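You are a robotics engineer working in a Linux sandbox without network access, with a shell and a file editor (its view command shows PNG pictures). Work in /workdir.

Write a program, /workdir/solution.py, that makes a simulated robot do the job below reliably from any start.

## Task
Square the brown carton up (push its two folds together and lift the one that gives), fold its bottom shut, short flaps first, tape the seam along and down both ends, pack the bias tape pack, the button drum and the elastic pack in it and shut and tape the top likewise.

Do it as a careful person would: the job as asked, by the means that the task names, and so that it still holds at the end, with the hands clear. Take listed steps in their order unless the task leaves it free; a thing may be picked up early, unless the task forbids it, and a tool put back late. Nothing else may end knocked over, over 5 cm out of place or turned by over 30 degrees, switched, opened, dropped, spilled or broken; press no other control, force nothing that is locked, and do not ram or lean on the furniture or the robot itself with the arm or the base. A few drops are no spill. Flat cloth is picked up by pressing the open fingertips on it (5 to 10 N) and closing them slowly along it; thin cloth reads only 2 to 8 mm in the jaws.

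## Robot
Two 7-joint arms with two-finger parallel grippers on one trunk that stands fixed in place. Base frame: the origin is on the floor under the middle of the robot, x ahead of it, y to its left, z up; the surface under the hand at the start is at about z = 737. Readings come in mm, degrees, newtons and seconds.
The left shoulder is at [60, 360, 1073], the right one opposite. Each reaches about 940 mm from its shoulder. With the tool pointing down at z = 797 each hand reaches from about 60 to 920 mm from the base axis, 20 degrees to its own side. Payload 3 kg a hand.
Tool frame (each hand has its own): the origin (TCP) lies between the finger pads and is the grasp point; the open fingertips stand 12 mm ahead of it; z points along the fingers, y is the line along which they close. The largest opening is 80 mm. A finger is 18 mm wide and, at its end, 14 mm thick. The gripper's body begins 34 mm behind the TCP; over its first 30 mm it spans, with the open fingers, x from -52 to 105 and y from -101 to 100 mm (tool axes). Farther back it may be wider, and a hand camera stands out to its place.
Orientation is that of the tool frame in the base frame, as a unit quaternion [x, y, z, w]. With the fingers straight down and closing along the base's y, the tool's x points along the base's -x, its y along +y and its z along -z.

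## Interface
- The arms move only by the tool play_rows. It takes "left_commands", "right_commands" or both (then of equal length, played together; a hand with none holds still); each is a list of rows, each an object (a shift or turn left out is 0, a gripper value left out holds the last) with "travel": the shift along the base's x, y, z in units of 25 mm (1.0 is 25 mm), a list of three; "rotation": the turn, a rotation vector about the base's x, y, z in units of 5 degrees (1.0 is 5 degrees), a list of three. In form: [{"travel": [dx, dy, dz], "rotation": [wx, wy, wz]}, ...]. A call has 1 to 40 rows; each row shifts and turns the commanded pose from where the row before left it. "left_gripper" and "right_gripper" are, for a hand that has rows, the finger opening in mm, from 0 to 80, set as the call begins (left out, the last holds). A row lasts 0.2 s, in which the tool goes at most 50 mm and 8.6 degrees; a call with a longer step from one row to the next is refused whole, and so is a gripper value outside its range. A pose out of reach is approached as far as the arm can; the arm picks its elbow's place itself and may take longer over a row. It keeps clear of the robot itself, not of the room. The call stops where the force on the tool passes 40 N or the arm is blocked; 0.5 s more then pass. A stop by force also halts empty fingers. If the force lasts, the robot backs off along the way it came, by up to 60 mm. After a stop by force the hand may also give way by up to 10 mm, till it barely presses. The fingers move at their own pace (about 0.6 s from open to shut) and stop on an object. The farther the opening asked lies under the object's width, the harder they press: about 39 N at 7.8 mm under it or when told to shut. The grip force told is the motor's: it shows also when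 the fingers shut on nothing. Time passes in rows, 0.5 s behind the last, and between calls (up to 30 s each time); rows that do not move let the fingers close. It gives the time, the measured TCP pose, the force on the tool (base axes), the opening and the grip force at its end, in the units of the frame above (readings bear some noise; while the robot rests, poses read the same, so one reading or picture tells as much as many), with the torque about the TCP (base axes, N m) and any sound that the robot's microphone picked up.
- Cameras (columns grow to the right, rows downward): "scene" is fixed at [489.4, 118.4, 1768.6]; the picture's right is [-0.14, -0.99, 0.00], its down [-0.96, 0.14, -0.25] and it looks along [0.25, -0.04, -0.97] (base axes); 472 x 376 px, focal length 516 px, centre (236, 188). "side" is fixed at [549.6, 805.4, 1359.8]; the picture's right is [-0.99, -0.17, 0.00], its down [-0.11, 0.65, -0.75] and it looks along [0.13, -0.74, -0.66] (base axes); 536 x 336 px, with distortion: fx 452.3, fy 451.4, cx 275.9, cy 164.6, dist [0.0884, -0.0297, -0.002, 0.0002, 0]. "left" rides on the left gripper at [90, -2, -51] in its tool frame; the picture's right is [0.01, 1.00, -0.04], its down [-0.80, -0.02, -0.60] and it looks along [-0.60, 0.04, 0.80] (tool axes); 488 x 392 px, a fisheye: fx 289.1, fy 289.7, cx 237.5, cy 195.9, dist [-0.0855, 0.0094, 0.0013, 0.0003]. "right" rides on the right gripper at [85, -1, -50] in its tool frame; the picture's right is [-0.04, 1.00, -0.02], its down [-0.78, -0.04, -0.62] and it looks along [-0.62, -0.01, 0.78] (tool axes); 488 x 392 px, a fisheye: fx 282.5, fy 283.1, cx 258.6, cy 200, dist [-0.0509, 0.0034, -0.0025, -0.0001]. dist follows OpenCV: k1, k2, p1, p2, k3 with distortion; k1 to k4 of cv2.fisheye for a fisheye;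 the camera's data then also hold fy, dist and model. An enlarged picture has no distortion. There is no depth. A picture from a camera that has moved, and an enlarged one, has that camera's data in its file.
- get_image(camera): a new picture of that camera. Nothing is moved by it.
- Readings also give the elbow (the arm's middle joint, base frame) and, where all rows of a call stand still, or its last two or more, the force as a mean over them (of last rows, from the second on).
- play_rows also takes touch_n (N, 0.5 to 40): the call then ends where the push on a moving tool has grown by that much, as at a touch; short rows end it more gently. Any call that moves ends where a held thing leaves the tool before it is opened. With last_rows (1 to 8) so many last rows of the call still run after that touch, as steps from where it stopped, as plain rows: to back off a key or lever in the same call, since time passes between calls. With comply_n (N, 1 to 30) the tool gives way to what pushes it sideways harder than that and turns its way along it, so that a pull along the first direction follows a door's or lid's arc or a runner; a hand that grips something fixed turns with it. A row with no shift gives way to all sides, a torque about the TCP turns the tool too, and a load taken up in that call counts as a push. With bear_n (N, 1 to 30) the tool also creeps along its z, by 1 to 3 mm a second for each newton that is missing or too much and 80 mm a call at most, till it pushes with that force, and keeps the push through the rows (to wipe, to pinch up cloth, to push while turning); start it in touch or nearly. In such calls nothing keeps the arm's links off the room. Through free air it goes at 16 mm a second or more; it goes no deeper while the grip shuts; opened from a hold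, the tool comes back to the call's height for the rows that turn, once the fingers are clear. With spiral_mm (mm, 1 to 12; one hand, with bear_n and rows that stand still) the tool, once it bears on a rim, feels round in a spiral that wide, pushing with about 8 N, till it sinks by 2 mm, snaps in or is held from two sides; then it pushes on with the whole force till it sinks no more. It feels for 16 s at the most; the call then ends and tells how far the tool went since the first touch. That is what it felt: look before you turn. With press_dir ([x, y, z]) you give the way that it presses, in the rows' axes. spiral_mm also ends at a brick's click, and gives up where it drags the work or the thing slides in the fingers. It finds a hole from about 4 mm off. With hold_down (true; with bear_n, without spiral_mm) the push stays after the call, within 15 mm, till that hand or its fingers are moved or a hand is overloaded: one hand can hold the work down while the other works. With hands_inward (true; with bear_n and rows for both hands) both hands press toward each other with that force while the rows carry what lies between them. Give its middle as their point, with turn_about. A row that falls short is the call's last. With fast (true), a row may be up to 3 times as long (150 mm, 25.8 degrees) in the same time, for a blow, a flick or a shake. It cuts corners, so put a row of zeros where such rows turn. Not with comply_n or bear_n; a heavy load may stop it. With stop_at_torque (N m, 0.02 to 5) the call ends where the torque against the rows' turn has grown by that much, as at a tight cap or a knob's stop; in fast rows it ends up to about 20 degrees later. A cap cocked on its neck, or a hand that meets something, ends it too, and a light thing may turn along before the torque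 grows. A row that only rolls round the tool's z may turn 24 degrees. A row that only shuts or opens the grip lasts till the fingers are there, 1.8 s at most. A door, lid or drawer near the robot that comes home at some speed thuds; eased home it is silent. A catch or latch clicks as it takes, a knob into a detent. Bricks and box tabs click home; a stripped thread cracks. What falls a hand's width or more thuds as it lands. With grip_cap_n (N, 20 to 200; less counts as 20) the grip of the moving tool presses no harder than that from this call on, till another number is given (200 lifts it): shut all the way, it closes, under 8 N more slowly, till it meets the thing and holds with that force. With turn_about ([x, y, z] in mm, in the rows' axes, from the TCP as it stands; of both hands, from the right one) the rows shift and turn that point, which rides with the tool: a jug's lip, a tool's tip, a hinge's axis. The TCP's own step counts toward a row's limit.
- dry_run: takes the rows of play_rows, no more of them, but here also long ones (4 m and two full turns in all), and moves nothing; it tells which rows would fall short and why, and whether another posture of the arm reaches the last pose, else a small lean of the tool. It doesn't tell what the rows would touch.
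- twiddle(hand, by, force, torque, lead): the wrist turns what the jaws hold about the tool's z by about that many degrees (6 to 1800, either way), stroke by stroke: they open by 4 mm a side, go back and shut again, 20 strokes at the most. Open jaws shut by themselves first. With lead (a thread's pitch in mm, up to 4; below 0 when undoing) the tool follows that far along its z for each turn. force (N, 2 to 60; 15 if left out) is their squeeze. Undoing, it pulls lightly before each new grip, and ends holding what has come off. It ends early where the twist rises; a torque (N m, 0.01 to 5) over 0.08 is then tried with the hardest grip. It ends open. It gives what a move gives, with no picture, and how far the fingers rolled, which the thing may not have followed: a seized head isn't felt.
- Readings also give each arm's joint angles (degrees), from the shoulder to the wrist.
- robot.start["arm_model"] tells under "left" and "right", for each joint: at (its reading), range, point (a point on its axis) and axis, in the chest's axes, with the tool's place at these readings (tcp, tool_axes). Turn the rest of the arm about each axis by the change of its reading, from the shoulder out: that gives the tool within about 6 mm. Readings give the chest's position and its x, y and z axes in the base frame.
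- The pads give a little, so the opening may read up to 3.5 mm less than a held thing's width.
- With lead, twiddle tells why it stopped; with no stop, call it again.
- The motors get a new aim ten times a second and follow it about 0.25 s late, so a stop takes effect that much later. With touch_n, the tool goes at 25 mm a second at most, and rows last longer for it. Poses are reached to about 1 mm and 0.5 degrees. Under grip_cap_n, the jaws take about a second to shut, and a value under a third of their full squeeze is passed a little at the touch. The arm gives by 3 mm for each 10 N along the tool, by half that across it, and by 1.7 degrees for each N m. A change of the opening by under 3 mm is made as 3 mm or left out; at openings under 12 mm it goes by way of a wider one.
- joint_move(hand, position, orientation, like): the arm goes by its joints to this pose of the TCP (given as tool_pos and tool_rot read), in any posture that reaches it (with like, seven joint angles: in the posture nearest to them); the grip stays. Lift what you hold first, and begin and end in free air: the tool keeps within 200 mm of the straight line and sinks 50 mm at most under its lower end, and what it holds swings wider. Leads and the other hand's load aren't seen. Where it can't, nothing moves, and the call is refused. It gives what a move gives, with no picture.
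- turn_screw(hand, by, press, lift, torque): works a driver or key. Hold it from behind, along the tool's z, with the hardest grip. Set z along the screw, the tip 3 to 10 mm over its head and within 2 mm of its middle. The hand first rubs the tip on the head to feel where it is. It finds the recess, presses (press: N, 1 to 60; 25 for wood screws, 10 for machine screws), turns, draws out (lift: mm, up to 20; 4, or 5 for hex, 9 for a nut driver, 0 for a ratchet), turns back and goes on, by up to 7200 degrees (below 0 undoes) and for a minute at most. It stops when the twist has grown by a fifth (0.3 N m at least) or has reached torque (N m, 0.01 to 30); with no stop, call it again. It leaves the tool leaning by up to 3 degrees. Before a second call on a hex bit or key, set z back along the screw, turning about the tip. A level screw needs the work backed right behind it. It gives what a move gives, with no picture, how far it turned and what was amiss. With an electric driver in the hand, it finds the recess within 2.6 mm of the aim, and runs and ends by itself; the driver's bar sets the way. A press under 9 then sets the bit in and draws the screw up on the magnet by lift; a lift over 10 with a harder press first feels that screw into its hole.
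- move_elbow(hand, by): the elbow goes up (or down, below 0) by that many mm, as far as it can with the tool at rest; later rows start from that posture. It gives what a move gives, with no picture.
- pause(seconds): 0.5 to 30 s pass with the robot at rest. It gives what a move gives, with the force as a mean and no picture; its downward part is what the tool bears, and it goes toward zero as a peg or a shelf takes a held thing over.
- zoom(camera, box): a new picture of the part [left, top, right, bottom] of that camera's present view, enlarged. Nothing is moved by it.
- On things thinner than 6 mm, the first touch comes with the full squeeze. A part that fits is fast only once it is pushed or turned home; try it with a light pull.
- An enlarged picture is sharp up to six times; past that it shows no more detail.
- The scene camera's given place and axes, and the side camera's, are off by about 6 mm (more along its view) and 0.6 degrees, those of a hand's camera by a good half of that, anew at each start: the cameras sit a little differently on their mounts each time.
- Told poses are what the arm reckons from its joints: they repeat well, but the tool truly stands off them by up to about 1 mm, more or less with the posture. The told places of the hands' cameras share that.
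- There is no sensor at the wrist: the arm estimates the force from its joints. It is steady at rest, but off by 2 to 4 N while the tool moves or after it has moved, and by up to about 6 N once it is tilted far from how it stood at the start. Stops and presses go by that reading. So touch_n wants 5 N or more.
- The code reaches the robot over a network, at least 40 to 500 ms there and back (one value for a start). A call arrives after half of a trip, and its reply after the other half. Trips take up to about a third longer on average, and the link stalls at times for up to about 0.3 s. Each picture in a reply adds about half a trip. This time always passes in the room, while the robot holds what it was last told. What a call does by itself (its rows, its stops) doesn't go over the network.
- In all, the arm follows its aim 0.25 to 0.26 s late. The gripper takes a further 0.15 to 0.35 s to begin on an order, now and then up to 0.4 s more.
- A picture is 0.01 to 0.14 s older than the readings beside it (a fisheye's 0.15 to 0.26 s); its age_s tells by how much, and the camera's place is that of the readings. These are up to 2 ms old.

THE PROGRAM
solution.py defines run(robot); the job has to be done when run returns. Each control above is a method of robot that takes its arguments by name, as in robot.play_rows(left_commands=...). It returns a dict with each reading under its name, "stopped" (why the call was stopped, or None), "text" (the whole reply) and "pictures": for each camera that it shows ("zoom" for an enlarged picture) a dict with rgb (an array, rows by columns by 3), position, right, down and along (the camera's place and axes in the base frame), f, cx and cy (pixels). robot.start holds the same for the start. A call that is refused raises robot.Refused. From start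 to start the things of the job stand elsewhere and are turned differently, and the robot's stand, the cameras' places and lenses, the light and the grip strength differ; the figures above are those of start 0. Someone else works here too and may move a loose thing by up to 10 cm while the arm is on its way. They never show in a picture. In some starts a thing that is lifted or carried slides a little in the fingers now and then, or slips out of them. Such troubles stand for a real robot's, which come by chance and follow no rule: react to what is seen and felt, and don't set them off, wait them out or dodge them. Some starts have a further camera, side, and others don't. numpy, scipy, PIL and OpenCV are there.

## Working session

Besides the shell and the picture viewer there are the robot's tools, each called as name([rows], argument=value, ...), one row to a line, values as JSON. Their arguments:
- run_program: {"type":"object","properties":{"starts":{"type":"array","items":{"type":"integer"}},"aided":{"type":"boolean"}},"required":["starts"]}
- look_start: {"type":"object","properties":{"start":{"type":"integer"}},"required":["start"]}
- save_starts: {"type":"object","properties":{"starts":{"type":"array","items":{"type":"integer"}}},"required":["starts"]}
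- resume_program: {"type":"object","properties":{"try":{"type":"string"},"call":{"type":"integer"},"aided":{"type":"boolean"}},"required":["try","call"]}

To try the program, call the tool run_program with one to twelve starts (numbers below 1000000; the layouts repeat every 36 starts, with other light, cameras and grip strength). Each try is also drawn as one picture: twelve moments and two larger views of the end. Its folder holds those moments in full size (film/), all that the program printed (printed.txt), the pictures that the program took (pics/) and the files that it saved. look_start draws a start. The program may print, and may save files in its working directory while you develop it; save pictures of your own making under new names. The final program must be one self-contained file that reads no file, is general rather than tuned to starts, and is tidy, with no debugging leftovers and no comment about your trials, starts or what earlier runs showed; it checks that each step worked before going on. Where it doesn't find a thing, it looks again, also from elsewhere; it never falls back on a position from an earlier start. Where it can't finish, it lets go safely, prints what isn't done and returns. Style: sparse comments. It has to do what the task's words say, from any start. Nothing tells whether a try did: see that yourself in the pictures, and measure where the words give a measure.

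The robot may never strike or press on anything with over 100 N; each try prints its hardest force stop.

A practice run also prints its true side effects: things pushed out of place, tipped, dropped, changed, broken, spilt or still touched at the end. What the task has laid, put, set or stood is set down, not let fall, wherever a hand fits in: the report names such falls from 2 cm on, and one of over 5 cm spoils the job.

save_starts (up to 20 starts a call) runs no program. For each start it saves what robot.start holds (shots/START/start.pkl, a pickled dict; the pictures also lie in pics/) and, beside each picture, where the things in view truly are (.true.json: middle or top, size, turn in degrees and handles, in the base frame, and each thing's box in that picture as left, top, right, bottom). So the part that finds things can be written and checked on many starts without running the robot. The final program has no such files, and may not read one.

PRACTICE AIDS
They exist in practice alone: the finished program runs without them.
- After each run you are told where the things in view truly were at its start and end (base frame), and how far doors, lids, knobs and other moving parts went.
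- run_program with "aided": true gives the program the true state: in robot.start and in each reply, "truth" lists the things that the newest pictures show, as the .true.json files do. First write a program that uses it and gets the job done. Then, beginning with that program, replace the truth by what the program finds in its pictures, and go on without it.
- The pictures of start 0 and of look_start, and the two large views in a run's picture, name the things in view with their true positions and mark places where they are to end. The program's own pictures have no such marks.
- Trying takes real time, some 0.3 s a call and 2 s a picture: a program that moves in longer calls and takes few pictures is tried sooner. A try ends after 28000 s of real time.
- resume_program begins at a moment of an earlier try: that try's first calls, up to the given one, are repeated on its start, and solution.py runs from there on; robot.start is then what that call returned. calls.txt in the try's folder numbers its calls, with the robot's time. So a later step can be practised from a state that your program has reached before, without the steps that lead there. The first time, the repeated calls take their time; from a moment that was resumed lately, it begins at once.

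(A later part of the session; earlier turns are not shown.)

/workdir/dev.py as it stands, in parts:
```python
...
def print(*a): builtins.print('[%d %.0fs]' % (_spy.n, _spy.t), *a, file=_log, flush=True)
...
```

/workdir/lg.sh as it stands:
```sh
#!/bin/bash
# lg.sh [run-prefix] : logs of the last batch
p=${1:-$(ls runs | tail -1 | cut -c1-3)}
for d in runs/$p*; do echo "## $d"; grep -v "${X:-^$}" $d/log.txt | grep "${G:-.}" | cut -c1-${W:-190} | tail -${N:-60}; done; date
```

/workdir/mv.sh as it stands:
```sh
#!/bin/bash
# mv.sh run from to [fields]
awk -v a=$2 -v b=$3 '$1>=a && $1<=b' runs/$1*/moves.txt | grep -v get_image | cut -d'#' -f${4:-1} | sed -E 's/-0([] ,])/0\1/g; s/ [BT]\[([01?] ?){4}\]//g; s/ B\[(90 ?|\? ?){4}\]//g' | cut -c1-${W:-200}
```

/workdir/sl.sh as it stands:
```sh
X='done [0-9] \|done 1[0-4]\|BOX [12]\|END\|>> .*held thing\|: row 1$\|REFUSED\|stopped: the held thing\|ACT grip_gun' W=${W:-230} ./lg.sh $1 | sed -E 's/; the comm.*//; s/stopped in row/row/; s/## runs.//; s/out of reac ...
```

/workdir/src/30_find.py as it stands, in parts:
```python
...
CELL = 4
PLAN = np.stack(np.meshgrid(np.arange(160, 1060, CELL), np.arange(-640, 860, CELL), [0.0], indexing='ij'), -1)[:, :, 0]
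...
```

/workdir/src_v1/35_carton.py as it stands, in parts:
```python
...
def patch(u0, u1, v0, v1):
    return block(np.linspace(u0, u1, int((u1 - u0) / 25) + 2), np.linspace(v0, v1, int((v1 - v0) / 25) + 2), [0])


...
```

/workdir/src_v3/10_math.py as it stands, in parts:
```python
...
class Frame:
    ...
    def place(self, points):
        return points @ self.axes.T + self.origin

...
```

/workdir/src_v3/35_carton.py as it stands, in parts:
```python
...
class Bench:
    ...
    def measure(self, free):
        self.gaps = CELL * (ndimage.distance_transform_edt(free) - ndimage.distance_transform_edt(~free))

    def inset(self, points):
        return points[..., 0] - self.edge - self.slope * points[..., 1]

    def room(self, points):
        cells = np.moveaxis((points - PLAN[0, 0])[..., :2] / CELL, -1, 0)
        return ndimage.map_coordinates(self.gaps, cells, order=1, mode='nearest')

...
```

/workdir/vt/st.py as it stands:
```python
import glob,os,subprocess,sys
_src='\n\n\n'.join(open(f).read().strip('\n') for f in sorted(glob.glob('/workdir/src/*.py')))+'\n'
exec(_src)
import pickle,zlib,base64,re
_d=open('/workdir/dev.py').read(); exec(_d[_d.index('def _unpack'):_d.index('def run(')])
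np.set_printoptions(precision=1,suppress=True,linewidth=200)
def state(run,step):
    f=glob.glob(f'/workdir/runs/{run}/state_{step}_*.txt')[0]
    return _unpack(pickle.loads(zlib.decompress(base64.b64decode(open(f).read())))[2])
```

run_program(starts=[108,111,116,117,118,119], aided=true)

```text
start 108: the program ran to its end; ended at 555 s after 280 calls; force stops 0; side effects: order tape was dropped, not set down; bias tape pack was let fall 19 cm into its place; button drum was let fall 2 cm into its place; picture: runs/101_start108/film.png
truly, at the start (base frame, mm): bias tape pack middle [707.0, -217.0, 765.0], turned -46.0 degrees; brown carton inside top [631.0, 272.0, 816.0], turned -92.0 degrees; button drum middle [677.0, -121.0, 766.0], turned -99.0 degrees; elastic pack middle [766.0, -140.0, 764.0], turned 176.0 degrees; brown carton left bottom flap middle [592.0, 309.0, 745.0], turned to 0.0 degrees (shut 90.0, open 0.0); brown carton front bottom flap middle [587.0, 274.0, 739.0], turned to 0.0 degrees (shut 90.0, open 0.0); brown carton left wall middle [677.0, 305.0, 745.0], turned to 2.0 degrees (shut 90.0, open 0.0); brown carton right bottom flap middle [583.0, 89.0, 741.0], turned to -0.0 degrees (shut 90.0, open 0.0); brown carton back bottom flap middle [581.0, 124.0, 748.0], turned to 0.0 degrees (shut 90.0, open 0.0); brown carton back wall middle [669.0, 120.0, 748.0], turned to 178.0 degrees (shut 90.0, open 0.0); brown carton left top flap middle [762.0, 301.0, 745.0], turned to 0.0 degrees (shut 90.0, open 0.0); order board middle [725.0, -175.0, 743.0], turned -99.0 degrees; brown carton front top flap middle [765.0, 266.0, 739.0], turned to 0.0 degrees (shut 90.0, open 0.0); brown carton back top flap middle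 [758.0, 116.0, 748.0], turned to 0.0 degrees (shut 90.0, open 0.0); small yellow t-shirt middle [645.0, -415.0, 790.0], its own corners (two of the hem, then the upper outer ends) [[634.0, -493.0, 760.0], [640.0, -421.0, 760.0], [752.0, -387.0, 760.0], [559.0, -453.0, 760.0]], the middle of its top edge [685.0, -337.0, 764.0], 20% lying open; red tape gun middle [816.0, 498.0, 766.0], turned 12.0 degrees
truly, at the end (base frame, mm): brown carton middle [392.0, 94.0, 789.0], turned 90.0 degrees; bias tape pack middle [444.0, 103.0, 757.0], turned 0.0 degrees; brown carton inside top [469.0, 94.0, 745.0], turned 90.0 degrees; button drum middle [507.0, 97.0, 758.0], turned -8.0 degrees; elastic pack middle [765.0, -140.0, 764.0], turned 176.0 degrees; brown carton right top flap middle [468.0, 209.0, 874.0], turned to 0.2 degrees (shut 90.0, open 0.0); brown carton front top flap middle [392.0, 94.0, 878.0], turned to 0.0 degrees (shut 90.0, open 0.0); brown carton left top flap middle [469.0, -15.0, 874.0], turned to 0.0 degrees (shut 90.0, open 0.0); brown carton back top flap middle [580.0, 101.0, 857.0], turned to -64.0 degrees (shut 90.0, open 0.0); brown carton right wall middle [468.0, 209.0, 789.0], turned to 87.5 degrees (shut 90.0, open 0.0); brown carton back wall middle [546.0, 100.0, 789.0], turned to 92.5 degrees (shut 90.0, open 0.0); brown carton left wall middle [469.0, -15.0, 789.0], turned to 87.5 degrees (shut 90.0, open 0.0); brown carton back bottom flap middle [507.0, 100.0, 739.0], turned to 90.1 degrees (shut 90.0, open 0.0); brown carton front bottom flap middle [430.0, 94.0, 739.0], turned to 90.1 degrees (shut 90.0, open 0.0); brown carton left bottom flap middle [467.0, 23.0, 743.0], turned to 89.8 degrees (shut 90.0, open 0.0); brown carton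 right bottom flap middle [470.0, 171.0, 743.0], turned to 89.8 degrees (shut 90.0, open 0.0)
truly, parts that move: brown carton left bottom flap turns from 90 (shut) to 0 (open) degrees: 0 at the start, 0 to 99.6 on the way, 89.8 at the end; brown carton front bottom flap turns from 90 (shut) to 0 (open) degrees: 0 at the start, 0 to 90.3 on the way, 90.1 at the end; brown carton left wall turns from 90 (shut) to 0 (open) degrees: 2 at the start, 2 to 91.4 on the way, 87.5 at the end; brown carton right bottom flap turns from 90 (shut) to 0 (open) degrees: -0 at the start, -0 to 90.8 on the way, 89.8 at the end; brown carton back bottom flap turns from 90 (shut) to 0 (open) degrees: 0 at the start, -0.1 to 90.3 on the way, 90.1 at the end; brown carton back wall turns from 90 (shut) to 0 (open) degrees: 178 at the start, 88.6 to 178 on the way, 92.5 at the end; brown carton left top flap turns from 90 (shut) to 0 (open) degrees: 0 at the start, 0 to 0 on the way, 0 at the end; brown carton front top flap turns from 90 (shut) to 0 (open) degrees: 0 at the start, -3.2 to 3.3 on the way, 0 at the end

start 111: the program ran to its end; ended at 566 s after 300 calls; force stops 0; side effects: order buttons was dropped, not set down; order tape was dropped, not set down; bias tape pack was let fall 17 cm into its place; button drum was let fall 20 cm into its place; picture: runs/101_start111/film.png
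truly, at the start (base frame, mm): brown carton middle [702.0, 283.0, 745.0], turned -105.0 degrees; bias tape pack middle [705.0, -201.0, 770.0], turned -10.0 degrees; brown carton inside top [659.0, 294.0, 821.0], turned -105.0 degrees; button drum middle [659.0, -107.0, 769.0], turned 107.0 degrees; elastic pack middle [749.0, -135.0, 769.0], turned -45.0 degrees; order board middle [714.0, -169.0, 749.0], turned -86.0 degrees; small yellow t-shirt middle [703.0, -389.0, 795.0], its own corners (two of the hem, then the upper outer ends) [[705.0, -468.0, 764.0], [699.0, -396.0, 764.0], [804.0, -344.0, 764.0], [624.0, -441.0, 764.0]], the middle of its top edge [730.0, -306.0, 768.0], 20% lying open; dark willow basket middle [713.0, -393.0, 781.0], turned -2.0 degrees; brown carton back bottom flap middle [577.0, 161.0, 754.0], turned to 0.0 degrees (shut 90.0, open 0.0); brown carton front bottom flap middle [617.0, 306.0, 745.0], turned to 0.0 degrees (shut 90.0, open 0.0); brown carton left bottom flap middle [630.0, 339.0, 751.0], turned to 0.0 degrees (shut 90.0, open 0.0); brown carton right bottom flap middle [572.0, 127.0, 747.0], turned to -0.0 degrees (shut 90.0, open 0.0); brown carton right wall middle [654.0, 104.0, 747.0], turned to 2.0 degrees (shut 90.0, open 0.0); brown carton right top flap middle [736.0, 82.0, 747.0], turned to -0.0 degrees (shut 90.0, open 0.0); brown carton back wall middle [663.0, 138.0, 754.0], turned to 178.0 degrees (shut 90.0, open 0.0); brown carton back top flap middle [749.0, 115.0, 754.0], turned to 0.0 degrees (shut 90.0, open 0.0)
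truly, at the end (base frame, mm): brown carton middle [392.0, 97.0, 795.0], turned 90.0 degrees; bias tape pack middle [442.0, 103.0, 762.0], turned 0.0 degrees; brown carton inside top [469.0, 96.0, 751.0], turned 90.0 degrees; button drum middle [506.0, 101.0, 761.0], turned -163.0 degrees; elastic pack middle [749.0, -135.0, 769.0], turned -45.0 degrees; brown carton right top flap middle [469.0, 211.0, 880.0], turned to 0.0 degrees (shut 90.0, open 0.0); brown carton front top flap middle [392.0, 97.0, 884.0], turned to 0.2 degrees (shut 90.0, open 0.0); brown carton left top flap middle [469.0, -12.0, 880.0], turned to 0.0 degrees (shut 90.0, open 0.0); brown carton back top flap middle [580.0, 103.0, 863.0], turned to -63.9 degrees (shut 90.0, open 0.0); brown carton right wall middle [469.0, 211.0, 795.0], turned to 87.5 degrees (shut 90.0, open 0.0); brown carton back wall middle [545.0, 103.0, 795.0], turned to 92.5 degrees (shut 90.0, open 0.0); brown carton left wall middle [469.0, -12.0, 795.0], turned to 87.5 degrees (shut 90.0, open 0.0); brown carton back bottom flap middle [507.0, 103.0, 745.0], turned to 89.9 degrees (shut 90.0, open 0.0); brown carton front bottom flap middle [430.0, 96.0, 745.0], turned to 90.1 degrees (shut 90.0, open 0.0); brown carton right bottom flap middle [470.0, 173.0, 748.0], turned to 89.7 degrees (shut 90.0, open 0.0); brown carton left bottom flap middle [467.0, 26.0, 748.0], turned to 89.7 degrees (shut 90.0, open 0.0)
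truly, parts that move: brown carton back bottom flap turns from 90 (shut) to 0 (open) degrees: 0 at the start, 0 to 90.3 on the way, 89.9 at the end; brown carton front bottom flap turns from 90 (shut) to 0 (open) degrees: 0 at the start, -0.3 to 90.3 on the way, 90.1 at the end; brown carton left bottom flap turns from 90 (shut) to 0 (open) degrees: 0 at the start, 0 to 99.6 on the way, 89.7 at the end; brown carton right bottom flap turns from 90 (shut) to 0 (open) degrees: -0 at the start, -0 to 90.9 on the way, 89.7 at the end; brown carton right wall turns from 90 (shut) to 0 (open) degrees: 2 at the start, 2 to 90.2 on the way, 87.5 at the end; brown carton right top flap turns from 90 (shut) to 0 (open) degrees: -0 at the start, -0 to -0 on the way, 0 at the end; brown carton back wall turns from 90 (shut) to 0 (open) degrees: 178 at the start, 89.8 to 178 on the way, 92.5 at the end; brown carton back top flap turns from 90 (shut) to 0 (open) degrees: 0 at the start, -64.2 to 3.8 on the way, -63.9 at the end

start 116: the program ran to its end; ended at 574 s after 275 calls; force stops 0; side effects: order buttons was dropped, not set down; button drum was let fall 12 cm into its place; picture: runs/101_start116/film.png
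truly, at the start (base frame, mm): bias tape pack middle [611.0, -93.0, 761.0], turned -155.0 degrees; brown carton inside top [593.0, 324.0, 814.0], turned -173.0 degrees; button drum middle [545.0, -29.0, 762.0], turned -135.0 degrees; elastic pack middle [642.0, 4.0, 760.0], turned 15.0 degrees; order board middle [609.0, -54.0, 741.0], turned -71.0 degrees; brown carton back bottom flap middle [439.0, 349.0, 746.0], turned to 0.0 degrees (shut 90.0, open 0.0); brown carton back wall middle [450.0, 261.0, 746.0], turned to 178.0 degrees (shut 90.0, open 0.0); brown carton back top flap middle [461.0, 172.0, 746.0], turned to 0.0 degrees (shut 90.0, open 0.0); brown carton front top flap middle [610.0, 191.0, 737.0], turned to 0.0 degrees (shut 90.0, open 0.0); brown carton right top flap middle [425.0, 172.0, 739.0], turned to -0.0 degrees (shut 90.0, open 0.0); brown carton left top flap middle [644.0, 199.0, 743.0], turned to 0.0 degrees (shut 90.0, open 0.0); brown carton front bottom flap middle [587.0, 367.0, 737.0], turned to 0.0 degrees (shut 90.0, open 0.0); small yellow t-shirt middle [749.0, -293.0, 787.0], its own corners (two of the hem, then the upper outer ends) [[790.0, -360.0, 756.0], [749.0, -300.0, 756.0], [813.0, -203.0, 756.0], [707.0, -377.0, 756.0]], the middle of its top edge [730.0, -208.0, 760.0], 20% lying open; brown carton left bottom flap middle [623.0, 368.0, 743.0], turned to 0.0 degrees (shut 90.0, open 0.0); brown carton left wall middle [633.0, 284.0, 743.0], turned to 2.0 degrees (shut 90.0, open 0.0); dark willow basket middle [759.0, -291.0, 772.0], turned 28.0 degrees
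truly, at the end (base frame, mm): brown carton middle [324.0, 167.0, 788.0], turned 90.0 degrees; bias tape pack middle [378.0, 171.0, 753.0], turned -179.0 degrees; brown carton inside top [401.0, 167.0, 743.0], turned 90.0 degrees; button drum middle [440.0, 169.0, 754.0], turned -44.0 degrees; elastic pack middle [651.0, 2.0, 760.0], turned 14.0 degrees; brown carton right top flap middle [401.0, 282.0, 873.0], turned to 0.0 degrees (shut 90.0, open 0.0); brown carton front top flap middle [325.0, 167.0, 877.0], turned to 0.0 degrees (shut 90.0, open 0.0); brown carton left top flap middle [402.0, 58.0, 873.0], turned to 0.0 degrees (shut 90.0, open 0.0); brown carton back top flap middle [512.0, 173.0, 856.0], turned to -62.7 degrees (shut 90.0, open 0.0); brown carton right wall middle [401.0, 282.0, 788.0], turned to 87.5 degrees (shut 90.0, open 0.0); brown carton back wall middle [478.0, 173.0, 787.0], turned to 92.5 degrees (shut 90.0, open 0.0); brown carton left wall middle [401.0, 58.0, 788.0], turned to 87.5 degrees (shut 90.0, open 0.0); brown carton back bottom flap middle [440.0, 173.0, 737.0], turned to 89.8 degrees (shut 90.0, open 0.0); brown carton front bottom flap middle [363.0, 167.0, 737.0], turned to 90.0 degrees (shut 90.0, open 0.0); brown carton left bottom flap middle [400.0, 96.0, 741.0], turned to 89.7 degrees (shut 90.0, open 0.0); brown carton right bottom flap middle [403.0, 244.0, 741.0], turned to 89.7 degrees (shut 90.0, open 0.0)
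truly, parts that move: brown carton back bottom flap turns from 90 (shut) to 0 (open) degrees: 0 at the start, -0.5 to 90.3 on the way, 89.8 at the end; brown carton back wall turns from 90 (shut) to 0 (open) degrees: 178 at the start, 89.2 to 178 on the way, 92.5 at the end; brown carton back top flap turns from 90 (shut) to 0 (open) degrees: 0 at the start, -63.1 to 3.2 on the way, -62.7 at the end; brown carton front top flap turns from 90 (shut) to 0 (open) degrees: 0 at the start, -2.2 to 3.1 on the way, 0 at the end; brown carton right top flap turns from 90 (shut) to 0 (open) degrees: -0 at the start, -0.1 to -0 on the way, 0 at the end; brown carton left top flap turns from 90 (shut) to 0 (open) degrees: 0 at the start, 0 to 0 on the way, 0 at the end; brown carton front bottom flap turns from 90 (shut) to 0 (open) degrees: 0 at the start, -0.3 to 90.3 on the way, 90 at the end; brown carton left bottom flap turns from 90 (shut) to 0 (open) degrees: 0 at the start, 0 to 99.9 on the way, 89.7 at the end

start 117: the program ran to its end; ended at 514 s after 261 calls; force stops 0; side effects: order board was pushed out of place; order buttons was dropped, not set down; order tape was dropped, not set down; bias tape pack was let fall 19 cm into its place; button drum was let fall 16 cm into its place; picture: runs/101_start117/film.png
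truly, at the start (base frame, mm): brown carton middle [626.0, 177.0, 746.0], turned -82.0 degrees; bias tape pack middle [595.0, -203.0, 771.0], turned -173.0 degrees; brown carton inside top [582.0, 171.0, 823.0], turned -82.0 degrees; button drum middle [669.0, -146.0, 772.0], turned -167.0 degrees; elastic pack middle [673.0, -267.0, 770.0], turned -89.0 degrees; brown carton left wall middle [622.0, 211.0, 753.0], turned to 2.0 degrees (shut 90.0, open 0.0); order board middle [635.0, -209.0, 750.0], turned -167.0 degrees; brown carton left top flap middle [706.0, 223.0, 753.0], turned to 0.0 degrees (shut 90.0, open 0.0); brown carton left bottom flap middle [537.0, 200.0, 753.0], turned to 0.0 degrees (shut 90.0, open 0.0); red tape gun middle [606.0, 396.0, 773.0], turned 11.0 degrees; brown carton front top flap middle [714.0, 189.0, 746.0], turned to 0.0 degrees (shut 90.0, open 0.0); brown carton front bottom flap middle [538.0, 165.0, 746.0], turned to 0.0 degrees (shut 90.0, open 0.0); brown carton right bottom flap middle [567.0, -18.0, 749.0], turned to -0.0 degrees (shut 90.0, open 0.0); carton leaflet middle [918.0, 193.0, 877.0], turned -89.0 degrees; brown carton back bottom flap middle [558.0, 16.0, 755.0], turned to 0.0 degrees (shut 90.0, open 0.0); brown carton back wall middle [647.0, 28.0, 755.0], turned to 178.0 degrees (shut 90.0, open 0.0)
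truly, at the end (base frame, mm): brown carton middle [352.0, 65.0, 797.0], turned 90.0 degrees; bias tape pack middle [455.0, -9.0, 767.0], turned 172.0 degrees; brown carton inside top [428.0, 65.0, 752.0], turned 90.0 degrees; button drum middle [469.0, 69.0, 765.0], turned -59.0 degrees; elastic pack middle [715.0, -296.0, 770.0], turned -69.0 degrees; brown carton right top flap middle [429.0, 180.0, 882.0], turned to 0.0 degrees (shut 90.0, open 0.0); brown carton front top flap middle [352.0, 65.0, 886.0], turned to -0.1 degrees (shut 90.0, open 0.0); brown carton left top flap middle [428.0, -43.0, 882.0], turned to -0.1 degrees (shut 90.0, open 0.0); brown carton back top flap middle [539.0, 71.0, 864.0], turned to -64.1 degrees (shut 90.0, open 0.0); brown carton right wall middle [429.0, 180.0, 797.0], turned to 87.5 degrees (shut 90.0, open 0.0); brown carton back wall middle [505.0, 71.0, 797.0], turned to 92.5 degrees (shut 90.0, open 0.0); brown carton left wall middle [428.0, -43.0, 797.0], turned to 87.5 degrees (shut 90.0, open 0.0); brown carton back bottom flap middle [467.0, 72.0, 746.0], turned to 90.1 degrees (shut 90.0, open 0.0); brown carton front bottom flap middle [390.0, 65.0, 746.0], turned to 90.1 degrees (shut 90.0, open 0.0); brown carton right bottom flap middle [430.0, 142.0, 750.0], turned to 89.8 degrees (shut 90.0, open 0.0); brown carton left bottom flap middle [427.0, -5.0, 750.0], turned to 89.8 degrees (shut 90.0, open 0.0)
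truly, parts that move: brown carton left wall turns from 90 (shut) to 0 (open) degrees: 2 at the start, 2 to 90.7 on the way, 87.5 at the end; brown carton left top flap turns from 90 (shut) to 0 (open) degrees: 0 at the start, -0.1 to 0 on the way, -0.1 at the end; brown carton left bottom flap turns from 90 (shut) to 0 (open) degrees: 0 at the start, 0 to 99.8 on the way, 89.8 at the end; brown carton front top flap turns from 90 (shut) to 0 (open) degrees: 0 at the start, -2.4 to 3.1 on the way, -0.1 at the end; brown carton front bottom flap turns from 90 (shut) to 0 (open) degrees: 0 at the start, 0 to 90.3 on the way, 90.1 at the end; brown carton right bottom flap turns from 90 (shut) to 0 (open) degrees: -0 at the start, -0 to 91.3 on the way, 89.8 at the end; brown carton back bottom flap turns from 90 (shut) to 0 (open) degrees: 0 at the start, -0.9 to 90.3 on the way, 90.1 at the end; brown carton back wall turns from 90 (shut) to 0 (open) degrees: 178 at the start, 89.3 to 178 on the way, 92.5 at the end

start 118: the program ran to its end; ended at 711 s after 300 calls; force stops 0; side effects: none; picture: runs/101_start118/film.png
truly, at the start (base frame, mm): brown carton middle [602.0, 112.0, 741.0], turned -102.0 degrees; bias tape pack middle [539.0, -314.0, 765.0], turned -154.0 degrees; brown carton inside top [558.0, 122.0, 818.0], turned -102.0 degrees; button drum middle [518.0, -250.0, 766.0], turned -75.0 degrees; elastic pack middle [623.0, -239.0, 764.0], turned 11.0 degrees; brown carton left bottom flap middle [526.0, 164.0, 747.0], turned to 0.0 degrees (shut 90.0, open 0.0); order board middle [566.0, -271.0, 745.0], turned -91.0 degrees; brown carton front bottom flap middle [515.0, 131.0, 741.0], turned to 0.0 degrees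 (shut 90.0, open 0.0); brown carton left wall middle [609.0, 147.0, 747.0], turned to 2.0 degrees (shut 90.0, open 0.0); small yellow t-shirt middle [594.0, -527.0, 790.0], its own corners (two of the hem, then the upper outer ends) [[599.0, -606.0, 760.0], [590.0, -534.0, 760.0], [693.0, -478.0, 760.0], [517.0, -582.0, 760.0]], the middle of its top edge [617.0, -443.0, 764.0], 21% lying open; brown carton left top flap middle [692.0, 130.0, 747.0], turned to 0.0 degrees (shut 90.0, open 0.0); brown carton back bottom flap middle [484.0, -16.0, 750.0], turned to 0.0 degrees (shut 90.0, open 0.0); brown carton front top flap middle [689.0, 94.0, 741.0], turned to 0.0 degrees (shut 90.0, open 0.0); brown carton back wall middle [571.0, -34.0, 750.0], turned to 178.0 degrees (shut 90.0, open 0.0); dark willow basket middle [603.0, -530.0, 776.0], turned 0.0 degrees; brown carton right bottom flap middle [481.0, -51.0, 744.0], turned to -0.0 degrees (shut 90.0, open 0.0)
truly, at the end (base frame, mm): brown carton middle [386.0, 96.0, 792.0], turned 90.0 degrees; bias tape pack middle [455.0, 99.0, 775.0], turned 179.0 degrees; brown carton inside top [462.0, 96.0, 747.0], turned 90.0 degrees; button drum middle [504.0, 99.0, 771.0], turned 22.0 degrees; elastic pack middle [623.0, -239.0, 764.0], turned 11.0 degrees; brown carton right top flap middle [463.0, 211.0, 877.0], turned to 0.0 degrees (shut 90.0, open 0.0); brown carton front top flap middle [386.0, 96.0, 880.0], turned to -0.0 degrees (shut 90.0, open 0.0); brown carton left top flap middle [462.0, -13.0, 877.0], turned to 0.0 degrees (shut 90.0, open 0.0); brown carton back top flap middle [573.0, 102.0, 859.0], turned to -63.9 degrees (shut 90.0, open 0.0); brown carton right wall middle [463.0, 211.0,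 792.0], turned to 87.5 degrees (shut 90.0, open 0.0); brown carton back wall middle [539.0, 102.0, 792.0], turned to 92.5 degrees (shut 90.0, open 0.0); brown carton left wall middle [462.0, -13.0, 792.0], turned to 87.5 degrees (shut 90.0, open 0.0); brown carton back bottom flap middle [501.0, 102.0, 741.0], turned to 90.0 degrees (shut 90.0, open 0.0); brown carton front bottom flap middle [424.0, 96.0, 741.0], turned to 90.0 degrees (shut 90.0, open 0.0); brown carton right bottom flap middle [464.0, 173.0, 745.0], turned to 89.7 degrees (shut 90.0, open 0.0); brown carton left bottom flap middle [460.0, 25.0, 745.0], turned to 89.7 degrees (shut 90.0, open 0.0)
truly, parts that move: brown carton left bottom flap turns from 90 (shut) to 0 (open) degrees: 0 at the start, 0 to 99.6 on the way, 89.7 at the end; brown carton front bottom flap turns from 90 (shut) to 0 (open) degrees: 0 at the start, -0.2 to 90.3 on the way, 90 at the end; brown carton left wall turns from 90 (shut) to 0 (open) degrees: 2 at the start, 2 to 89.9 on the way, 87.5 at the end; brown carton left top flap turns from 90 (shut) to 0 (open) degrees: 0 at the start, 0 to 0 on the way, 0 at the end; brown carton back bottom flap turns from 90 (shut) to 0 (open) degrees: 0 at the start, 0 to 90.3 on the way, 90 at the end; brown carton front top flap turns from 90 (shut) to 0 (open) degrees: 0 at the start, -3 to 3.4 on the way, -0 at the end; brown carton back wall turns from 90 (shut) to 0 (open) degrees: 178 at the start, 90.1 to 178 on the way, 92.5 at the end; brown carton right bottom flap turns from 90 (shut) to 0 (open) degrees: -0 at the start, -0 to 90.3 on the way, 89.7 at the end

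start 119: the program ran to its end; ended at 570 s after 282 calls; force stops 0; side effects: order buttons was dropped, not set down; order tape was dropped, not set down; bias tape pack was let fall 8 cm into its place; button drum was let fall 16 cm into its place; picture: runs/101_start119/film.png
truly, at the start (base frame, mm): brown carton middle [683.0, 298.0, 747.0], turned -94.0 degrees; bias tape pack middle [836.0, -50.0, 772.0], turned 100.0 degrees; brown carton inside top [638.0, 301.0, 823.0], turned -94.0 degrees; button drum middle [892.0, -105.0, 773.0], turned 38.0 degrees; elastic pack middle [774.0, -104.0, 771.0], turned -64.0 degrees; small yellow t-shirt middle [725.0, -335.0, 798.0], its own corners (two of the hem, then the upper outer ends) [[731.0, -414.0, 767.0], [721.0, -342.0, 767.0], [823.0, -285.0, 767.0], [649.0, -390.0, 767.0]], the middle of its top edge [748.0, -251.0, 771.0], 21% lying open; brown carton left bottom flap middle [601.0, 339.0, 753.0], turned to 0.0 degrees (shut 90.0, open 0.0); brown carton front bottom flap middle [594.0, 304.0, 747.0], turned to 0.0 degrees (shut 90.0, open 0.0); brown carton left wall middle [685.0, 333.0, 753.0], turned to 2.0 degrees (shut 90.0, open 0.0); dark willow basket middle [735.0, -338.0, 784.0], turned 0.0 degrees; order board middle [832.0, -79.0, 751.0], turned 95.0 degrees; brown carton back bottom flap middle [583.0, 155.0, 756.0], turned to 0.0 degrees (shut 90.0, open 0.0); brown carton left top flap middle [770.0, 326.0, 753.0], turned to 0.0 degrees (shut 90.0, open 0.0); brown carton back wall middle [672.0, 148.0, 756.0], turned to 178.0 degrees (shut 90.0, open 0.0); brown carton front top flap middle [771.0, 291.0, 747.0], turned to 0.0 degrees (shut 90.0, open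 0.0); brown carton right bottom flap middle [585.0, 119.0, 749.0], turned to -0.0 degrees (shut 90.0, open 0.0)
truly, at the end (base frame, mm): brown carton middle [393.0, 94.0, 797.0], turned 90.0 degrees; bias tape pack middle [445.0, 89.0, 764.0], turned 178.0 degrees; brown carton inside top [470.0, 94.0, 753.0], turned 90.0 degrees; button drum middle [513.0, 98.0, 765.0], turned 39.0 degrees; elastic pack middle [774.0, -104.0, 771.0], turned -64.0 degrees; brown carton right top flap middle [469.0, 209.0, 882.0], turned to 0.0 degrees (shut 90.0, open 0.0); brown carton front top flap middle [393.0, 94.0, 886.0], turned to -0.2 degrees (shut 90.0, open 0.0); brown carton left top flap middle [470.0, -14.0, 882.0], turned to 0.0 degrees (shut 90.0, open 0.0); brown carton back top flap middle [581.0, 101.0, 865.0], turned to -63.6 degrees (shut 90.0, open 0.0); brown carton right wall middle [470.0, 209.0, 797.0], turned to 87.5 degrees (shut 90.0, open 0.0); brown carton back wall middle [546.0, 101.0, 797.0], turned to 92.5 degrees (shut 90.0, open 0.0); brown carton left wall middle [470.0, -14.0, 797.0], turned to 87.5 degrees (shut 90.0, open 0.0); brown carton back bottom flap middle [508.0, 101.0, 747.0], turned to 90.1 degrees (shut 90.0, open 0.0); brown carton front bottom flap middle [431.0, 94.0, 747.0], turned to 90.1 degrees (shut 90.0, open 0.0); brown carton right bottom flap middle [471.0, 171.0, 750.0], turned to 89.8 degrees (shut 90.0, open 0.0); brown carton left bottom flap middle [468.0, 24.0, 750.0], turned to 89.8 degrees (shut 90.0, open 0.0)
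truly, parts that move: brown carton left bottom flap turns from 90 (shut) to 0 (open) degrees: 0 at the start, 0 to 99.7 on the way, 89.8 at the end; brown carton front bottom flap turns from 90 (shut) to 0 (open) degrees: 0 at the start, -0.1 to 90.3 on the way, 90.1 at the end; brown carton left wall turns from 90 (shut) to 0 (open) degrees: 2 at the start, 2 to 91.3 on the way, 87.5 at the end; brown carton back bottom flap turns from 90 (shut) to 0 (open) degrees: 0 at the start, -0.5 to 90.3 on the way, 90.1 at the end; brown carton left top flap turns from 90 (shut) to 0 (open) degrees: 0 at the start, 0 to 0 on the way, 0 at the end; brown carton back wall turns from 90 (shut) to 0 (open) degrees: 178 at the start, 88.7 to 178 on the way, 92.5 at the end; brown carton front top flap turns from 90 (shut) to 0 (open) degrees: 0 at the start, -3.1 to 3.2 on the way, -0.2 at the end; brown carton right bottom flap turns from 90 (shut) to 0 (open) degrees: -0 at the start, -0 to 90.3 on the way, 89.8 at the end
```

```bash
cd /workdir; bash sl.sh 101
```

```text
101_start108
217 bias tape pack stopped: the fingers missed the bias tape pack
235 INJECT veer set_down -1,-8,131
236 >> veer heard: thud
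249 INSIDE 1.00+ 0.00- 0.01-
264 INJECT set_down stow 1,39,-44
278 INSIDE 1.00+ 0.30+ 0.01-
101_start111
154 Taping stopped: row 8 (left hand): the held thing left the tool
258 INJECT set_down stow -1,-8,108
259 >> set_down heard: thud
272 INSIDE 1.00+ 0.00- -0.01-
285 INJECT veer set_down -0,39,133
286 >> veer heard: thud
300 INSIDE 1.00+ 0.36+ -0.00-
101_start116
238 INSIDE 1.00+ 0.00- 0.02-
239 >> veer the right forearm leant on something, up to 10 N | row 10 (right hand): the arm was blocked (forearm on something outs
239 button drum stopped: row 10 (right hand): the arm was blocked (forearm on something outside)
240 >> lift_hands the right forearm leant on something, up to 6 N
241 >> watch the right forearm leant on something, up to 8 N
259 INJECT set_down stow 0,39,67
260 >> set_down heard: thud
273 INSIDE 1.00+ 0.31+ 0.02-
101_start117
217 INJECT veer set_down 83,44,130
218 >> veer heard: thud
232 INSIDE 1.00+ 0.00- 0.03-
247 INJECT set_down stow -0,39,101
248 >> set_down heard: thud
261 INSIDE 1.00+ 0.31+ 0.04-
101_start118
217 INJECT veer set_down 194,28,128
218 >> veer heard: thud
241 INJECT veer set_down 114,11,127
242 >> veer heard: thud
276 INSIDE 0.99+ 0.00- 0.06-
300 INSIDE 1.00+ 0.83+ 0.06-
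101_start119
218 INJECT set_down stow 1,-7,23
232 INSIDE 1.00+ 0.00- 0.01-
268 INJECT set_down stow 0,42,94
269 >> set_down heard: thud
282 INSIDE 1.00+ 0.33+ 0.01-
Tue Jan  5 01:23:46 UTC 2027
```

```bash
cd /workdir && ./mv.sh 101_start116 236 243 1,2 | cut -c1-200 | sed -E 's/W88.*t90//'; ./mv.sh 101_start116 236 243 2;  for r in 117 116; do grep elastic runs/101_start$r/moves.txt | awk -F'#' '{split($1,a," "); n=split($3,b,"|"); if (b[n]!=p) print a[1],a[2],a[4],a[5],a[8],a[9],b[n]; p=b[n]}' | head -12; done
```

```text
236 veer L 400,405,1036 F0,0,2 w60 R 410,168,1064 F1,1,1 w57   # -7,-35,-1,157,0,58,-97 60,24,-11,85,21,86,45 
239 veer L 400,405,1036 F0,0,1 w60 R 475,-242,1073 F-1,1,2 w57  the right forearm leant on something, up to 10 N | stopped in row 10 (right hand): the arm was b
240 lift_hands L 400,404,1036 F0,0,1 w60 R 474,-242,1073 F-1,1,2 w57  the right forearm leant on something, up to 6 N # -6,-35,-1,157,0,58,-97 48,-24,-30,140,-1
241 watch L 400,404,1036 F1,0,1 w60 R 399,-66,1035 F0,0,1 w57  the right forearm leant on something, up to 8 N # -6,-35,-1,157,0,58,-97 69,-16,-28,140,-9,55,-42
 -7,-35,-1,157,0,58,-97 60,24,-11,85,21,86,45 
 -6,-35,-1,157,0,58,-97 48,-24,-30,140,-13,61,1 
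 -6,-35,-1,157,0,58,-97 48,-24,-30,140,-13,61,1 
 -6,-35,-1,157,0,58,-97 69,-16,-28,140,-9,55,-42 
1 overview 617,250,1104 F0,-0,1 470,-320,1120 F-1,-2,-2  elastic 673,-267,770 y-89 t0 
25 drag 409,91,766 F-3,7,12 384,-147,770 F-2,2,10  elastic 715,-296,770 y-69 t0 
1 overview 407,323,1044 F1,-0,-0 470,-320,1120 F0,0,1  elastic 642,4,760 y15 t0 
35 drag 360,324,756 F0,2,12 399,37,760 F-6,-0,13  elastic 650,2,760 y14 t0 
44 open_tube 395,376,749 F1,20,-0 362,-10,750 F-2,-21,1  elastic 651,2,760 y14 t0 
```

```bash
cd /workdir && ./mv.sh 101_start117 1 40 1 | cut -c1-150; head -3 runs/101_start117/log.txt; python3 mont.py 3 0.9 runs/101_start117/pics/000_scene.png $(./pic.sh 101_start117 4 5 6) runs/101_start117/film/*01*.png; sed -n 1,62p src/35_carton.py | head -0; grep -n "class Bench" -A75 src/30_find.py | cut -d- -f2- | head -0; grep -ln "class Bench" src/*
```

```text
1 overview L 617,250,1104 F0,0,1 w80 R 470,-320,1120 F-1,-2,-2 w80 W2 flat 636,103,746 y-82 t0  
2 overview L 430,520,1120 F0,1,0 w80 R 470,-320,1120 F-1,-2,-1 w80 W? flat 636,103,746 y-82 t0  
7 overview L 430,520,1120 F0,1,0 w80 R 470,-320,1120 F-1,-2,-1 w80 W? flat 636,103,746 y-82 t0  
8 overview L 430,520,1120 F0,1,0 w80 R 470,-320,1120 F-1,-2,0 w80 W? flat 636,103,746 y-82 t0  
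13 watch L 639,272,927 F0,1,0 w80 R 640,-69,928 F-1,-1,-2 w80 W2 flat 636,103,746 y-82 t0  
17 watch L 635,272,916 F-2,1,1 w80 R 636,-67,916 F-1,-1,-1 w80 W2 flat 636,103,746 y-82 t0  
21 drag L 618,221,784 F0,0,0 w0 R 651,-16,785 F-1,-2,0 w0 W2 flat 636,103,746 y-82 t0  
22 feel L 619,221,767 F0,2,2 w0 R 651,-16,785 F-1,-2,0 w0 W2 flat 636,103,746 y-82 t0 stopped in row 11 (left hand): touch 
23 feel L 618,221,768 F0,1,2 w0 R 651,-17,769 F1,-1,1 w0 W2 flat 637,103,747 y-82 t0 stopped in row 12 (right hand): touch 
24 drag L 619,221,767 F-4,3,10 w0 R 651,-16,770 F-2,-3,8 w0 W2 flat 637,103,746 y-82 t0  
25 drag L 409,91,766 F-3,7,12 w0 R 384,-147,770 F-2,2,10 w0 W2 flat 407,-29,746 y-94 t0  
26 lift_hands L 409,91,854 F0,3,0 w0 R 382,-149,854 F0,-1,-1 w0 W2 flat 405,-30,746 y-95 t0  
27 watch L 396,141,914 F0,2,1 w0 R 396,-200,914 F0,-1,-1 w0 W2 flat 405,-30,746 y-95 t0  
31 open_tube L 422,178,775 F-1,2,0 w40 R 390,-236,775 F1,-2,0 w40 W2 flat 405,-30,746 y-95 t0  
32 feel L 422,177,757 F-1,2,0 w40 R 390,-236,775 F1,-2,0 w40 W2 flat 405,-30,746 y-95 t0 stopped in row 12 (left hand): touch 
33 open_tube L 420,177,758 F-1,1,1 w40 R 389,-236,758 F-1,0,0 w40 W2 flat 405,-30,746 y-95 t0  
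34 open_tube L 419,164,758 F0,22,4 w40 R 390,-222,761 F-1,-21,0 w40 W2 flat 405,-30,746 y-95 t0  
35 open_tube L 419,164,758 F2,26,5 w40 R 390,-215,803 F-2,-23,3 w40 W19 flat 405,-29,746 y-95 t0  
36 open_tube L 419,168,758 F1,13,3 w40 R 390,-212,802 F-1,-15,0 w40 W19 flat 405,-26,746 y-95 t0  
37 open_tube L 419,166,758 F1,8,1 w40 R 393,-181,861 F-1,-6,2 w40 W45 flat 407,-30,746 y-94 t0  
38 open_tube L 420,171,761 F0,4,-2 w40 R 393,-180,861 F0,-4,0 w40 W45 flat 406,-26,751 y-95 t1  
39 open_tube L 420,170,762 F-2,1,-1 w40 R 388,-244,870 F0,-2,-2 w40 W23 flat 406,-28,746 y-95 t0  
40 open_tube L 420,170,762 F-1,1,1 w40 R 393,-180,855 F-1,-1,-1 w80 W23 flat 406,-28,746 y-95 t0  
[16 16s] done 0 find the carton and the tape gun W2 B[0 -0 ? 0] T[0 -0 0 0] flat 636,103,746 y-82 t0 (395.0,-30.0,-96.0,746.9) (430.0,70.0,-90.0,746.9) (550.0,90.0,15.0,746.9)
[30 40s] done 1 slide the carton into reach W2 B[0 -0 0 0] T[0 -0 0 0] flat 405,-30,746 y-95 t0 
[51 99s] done 2 square the carton up W73 B[0 -0 0 0] T[0 -0 ? 0] flat 407,-34,746 y-94 t0 
src/35_carton.py
```

View /workdir/m.png

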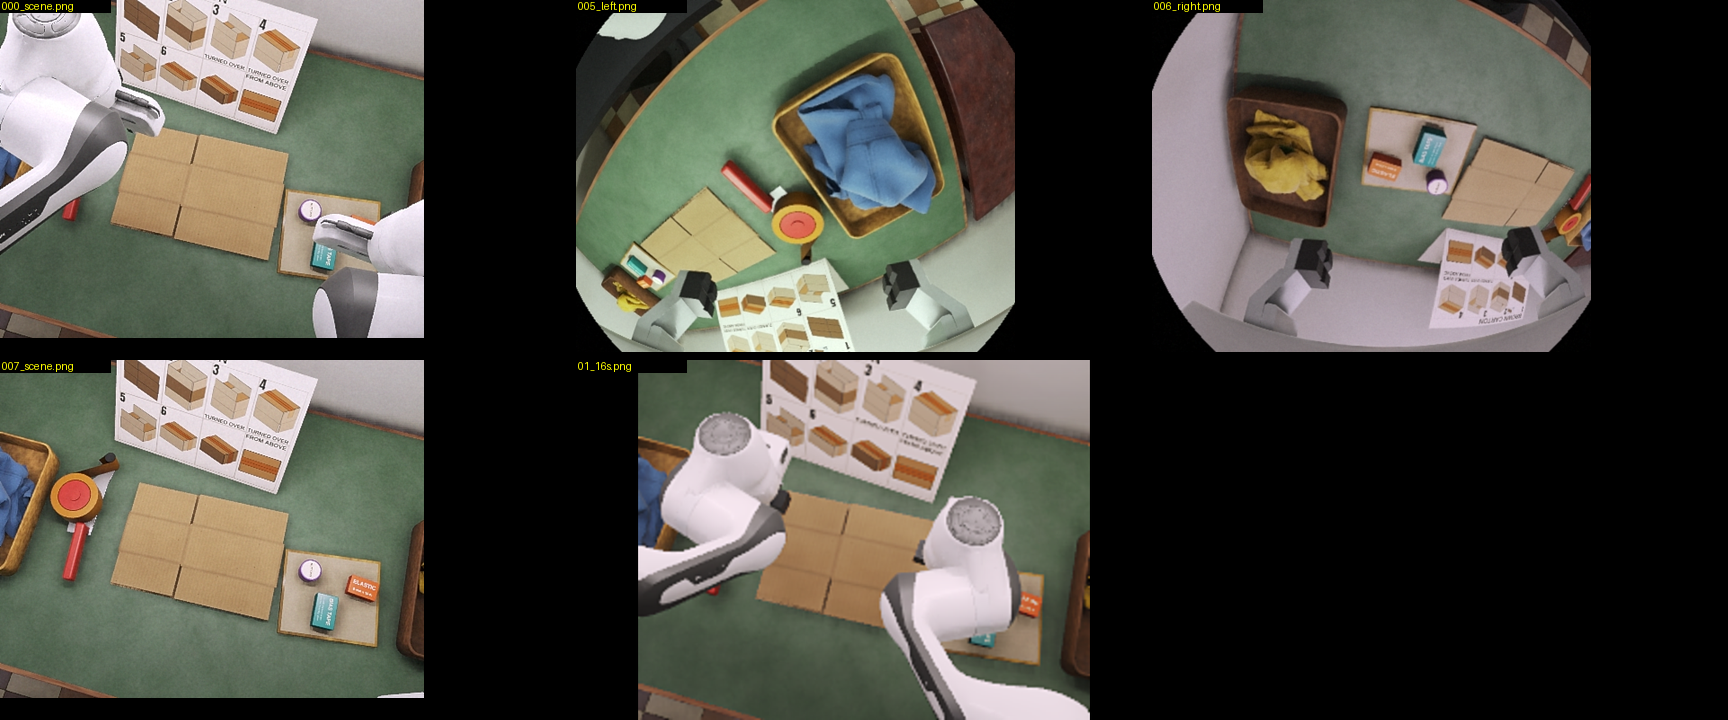

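```bash
cd /workdir && sed -n '/class Bench/,$p' src/35_carton.py; grep -n "^FLAT\|^PLAN\|^CELL" src/*; cat > vt/rt.py <<'E'
from st import *
from PIL import Image
tiles=[]
for run in sys.argv[1:]:
    j=state(run,1); b=j.bench; b.measure(b.free.astype(bool))
    route=b.route(j.flat,j.lay_at)
    im=np.dstack([b.free*120+(b.inset(PLAN)>0)*80]*3).astype('u1'); im=cv2.resize(im,None,fx=2,fy=2,interpolation=0)
    px=lambda p: tuple(int(x) for x in ((p[:2]-PLAN[0,0,:2])/CELL*2)[::-1])
    for f in [j.flat]+route:
        c=[f(*p,0) for p in ((-187,-126),(187,-126),(187,126),(-187,126))]
        for a,bb in zip(c,c[1:]+c[:1]): cv2.line(im,px(a),px(bb),(255,0,0) if f is j.flat else (0,0,255))
    tiles.append(im[::-1,::-1]); print(run,j.lay_at.state,[int(b.room(f.place(patch(-187,187,-126,126))).min()) for f in route])
Image.fromarray(np.hstack(tiles)).save('/workdir/m.png')
E
PYTHONPATH=$PYTHONPATH:vt python3 vt/rt.py 101_start117 101_start116
```

```text
class Bench:
    """The table's near edge and the room between the things on it; the carton counts as room."""

    def __init__(self, views, flat, gun):
        free = np.nan_to_num(from_above(views, 'table', flat.origin[2])).max(0) > 0.5
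        free |= (abs(flat.local(PLAN))[..., :2] < (194, 136)).all(-1)
        free = ndimage.median_filter(free, 9)
        ys = np.flatnonzero(abs(PLAN[0, :, 1] - 100) < 340)[::6]
        x, y = PLAN[free[:, ys].argmax(0), ys, :2].T
        self.slope = np.median((x[10:] - x[:-10]) / (y[10:] - y[:-10]))
        self.edge = np.median(x - self.slope * y)
        free |= self.inset(PLAN) < 30
        self.free = ndimage.median_filter(free | (abs(gun.local(PLAN) - vec(40, 17, 0))[..., :2] < (165, 76)).all(-1), 9)
        self.measure(free & ~(abs(gun.local(PLAN) - X * 40)[..., :2] < (158, 22)).all(-1))

    def measure(self, free):
        self.gaps = CELL * (ndimage.distance_transform_edt(free) - ndimage.distance_transform_edt(~free))

    def inset(self, points):
        return points[..., 0] - self.edge - self.slope * points[..., 1]

    def room(self, points):
        cells = np.moveaxis((points - PLAN[0, 0])[..., :2] / CELL, -1, 0)
        return ndimage.map_coordinates(self.gaps, cells, order=1, mode='nearest')

    def crowding(self, points, margin):
        return (np.maximum(margin - self.room(points), 0)**2).sum(-1)

    def spot(self, footprint, wish, states, inset):
        """The place nearest to the wish at which a footprint has room."""
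        def cost(frame):
            off = (frame.state - wish.state) * vec(1, 1, 4, 0)
            return self.crowding(frame.place(footprint), 20) + off @ off / 30 + 50 * max(inset - self.inset(frame.origin), 0)**2

        return min((Frame(*s, wish.origin[2]) for s in states), key=cost)

    def route(self, flat, goal):
        """Frames through which the flat carton can slide to the goal."""
        a, b = flat.state, goal.state.copy()
        b[2] = a[2] + wrap(b[2] - a[2])
        rim = patch(-187, 187, -127, 127)
        rim = rim[(abs(rim[:, :2]) > (186, 126)).any(1)]

        def path(x, y, early, late):
            vias = [vec(x, y, a[2] + (b[2] - a[2]) * k, a[3]) for k in (early, late)]
            return [Frame(*s) for p, q in zip([a, *vias], [*vias, b]) for s in np.linspace(p, q, 7)[1:]]

        def cost(frames):
            places = np.array([f.place(rim) for f in [flat, *frames]])
            overhang = np.maximum(85 - self.inset(np.array([f.origin for f in frames])), 0)
            return self.crowding(places, 20).sum() / 5 + 5 * overhang @ overhang + np.linalg.norm(np.diff(places, axis=0), axis=2).mean(1).sum()

        vias = block(np.arange(-45, 140, 30) + b[0], np.arange(-90, 91, 30) + (a[1] + b[1]) / 2, [0])[:, :2]
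        direct = path(*(a + b)[:2] / 2, 0.5, 0.5)
        return min([direct] + [path(*via, *turns) for via in vias for turns in ((0, 1), (0.5, 0.5), (0, 0.5))], key=cost)
src/30_find.py:25:CELL = 4
src/30_find.py:26:PLAN = np.stack(np.meshgrid(np.arange(160, 1060, CELL), np.arange(-640, 860, CELL), [0.0], indexing='ij'), -1)[:, :, 0]
src/30_find.py:52:FLAT = block((-183.5, 183.5), (-126.5, 126.5), (0, 11))
101_start117 [395.  -30.  -96.  746.9] [16, 23, 29, 39, 51, 68, 68, 68, 68, 68, 68, 68, 45, 28, 23, 22, 21, 17]
101_start116 [380.  180.  -96.  736.5] [109, 111, 102, 90, 79, 68, 68, 68, 68, 68, 68, 68, 57, 47, 36, 26, 17, 6]
```

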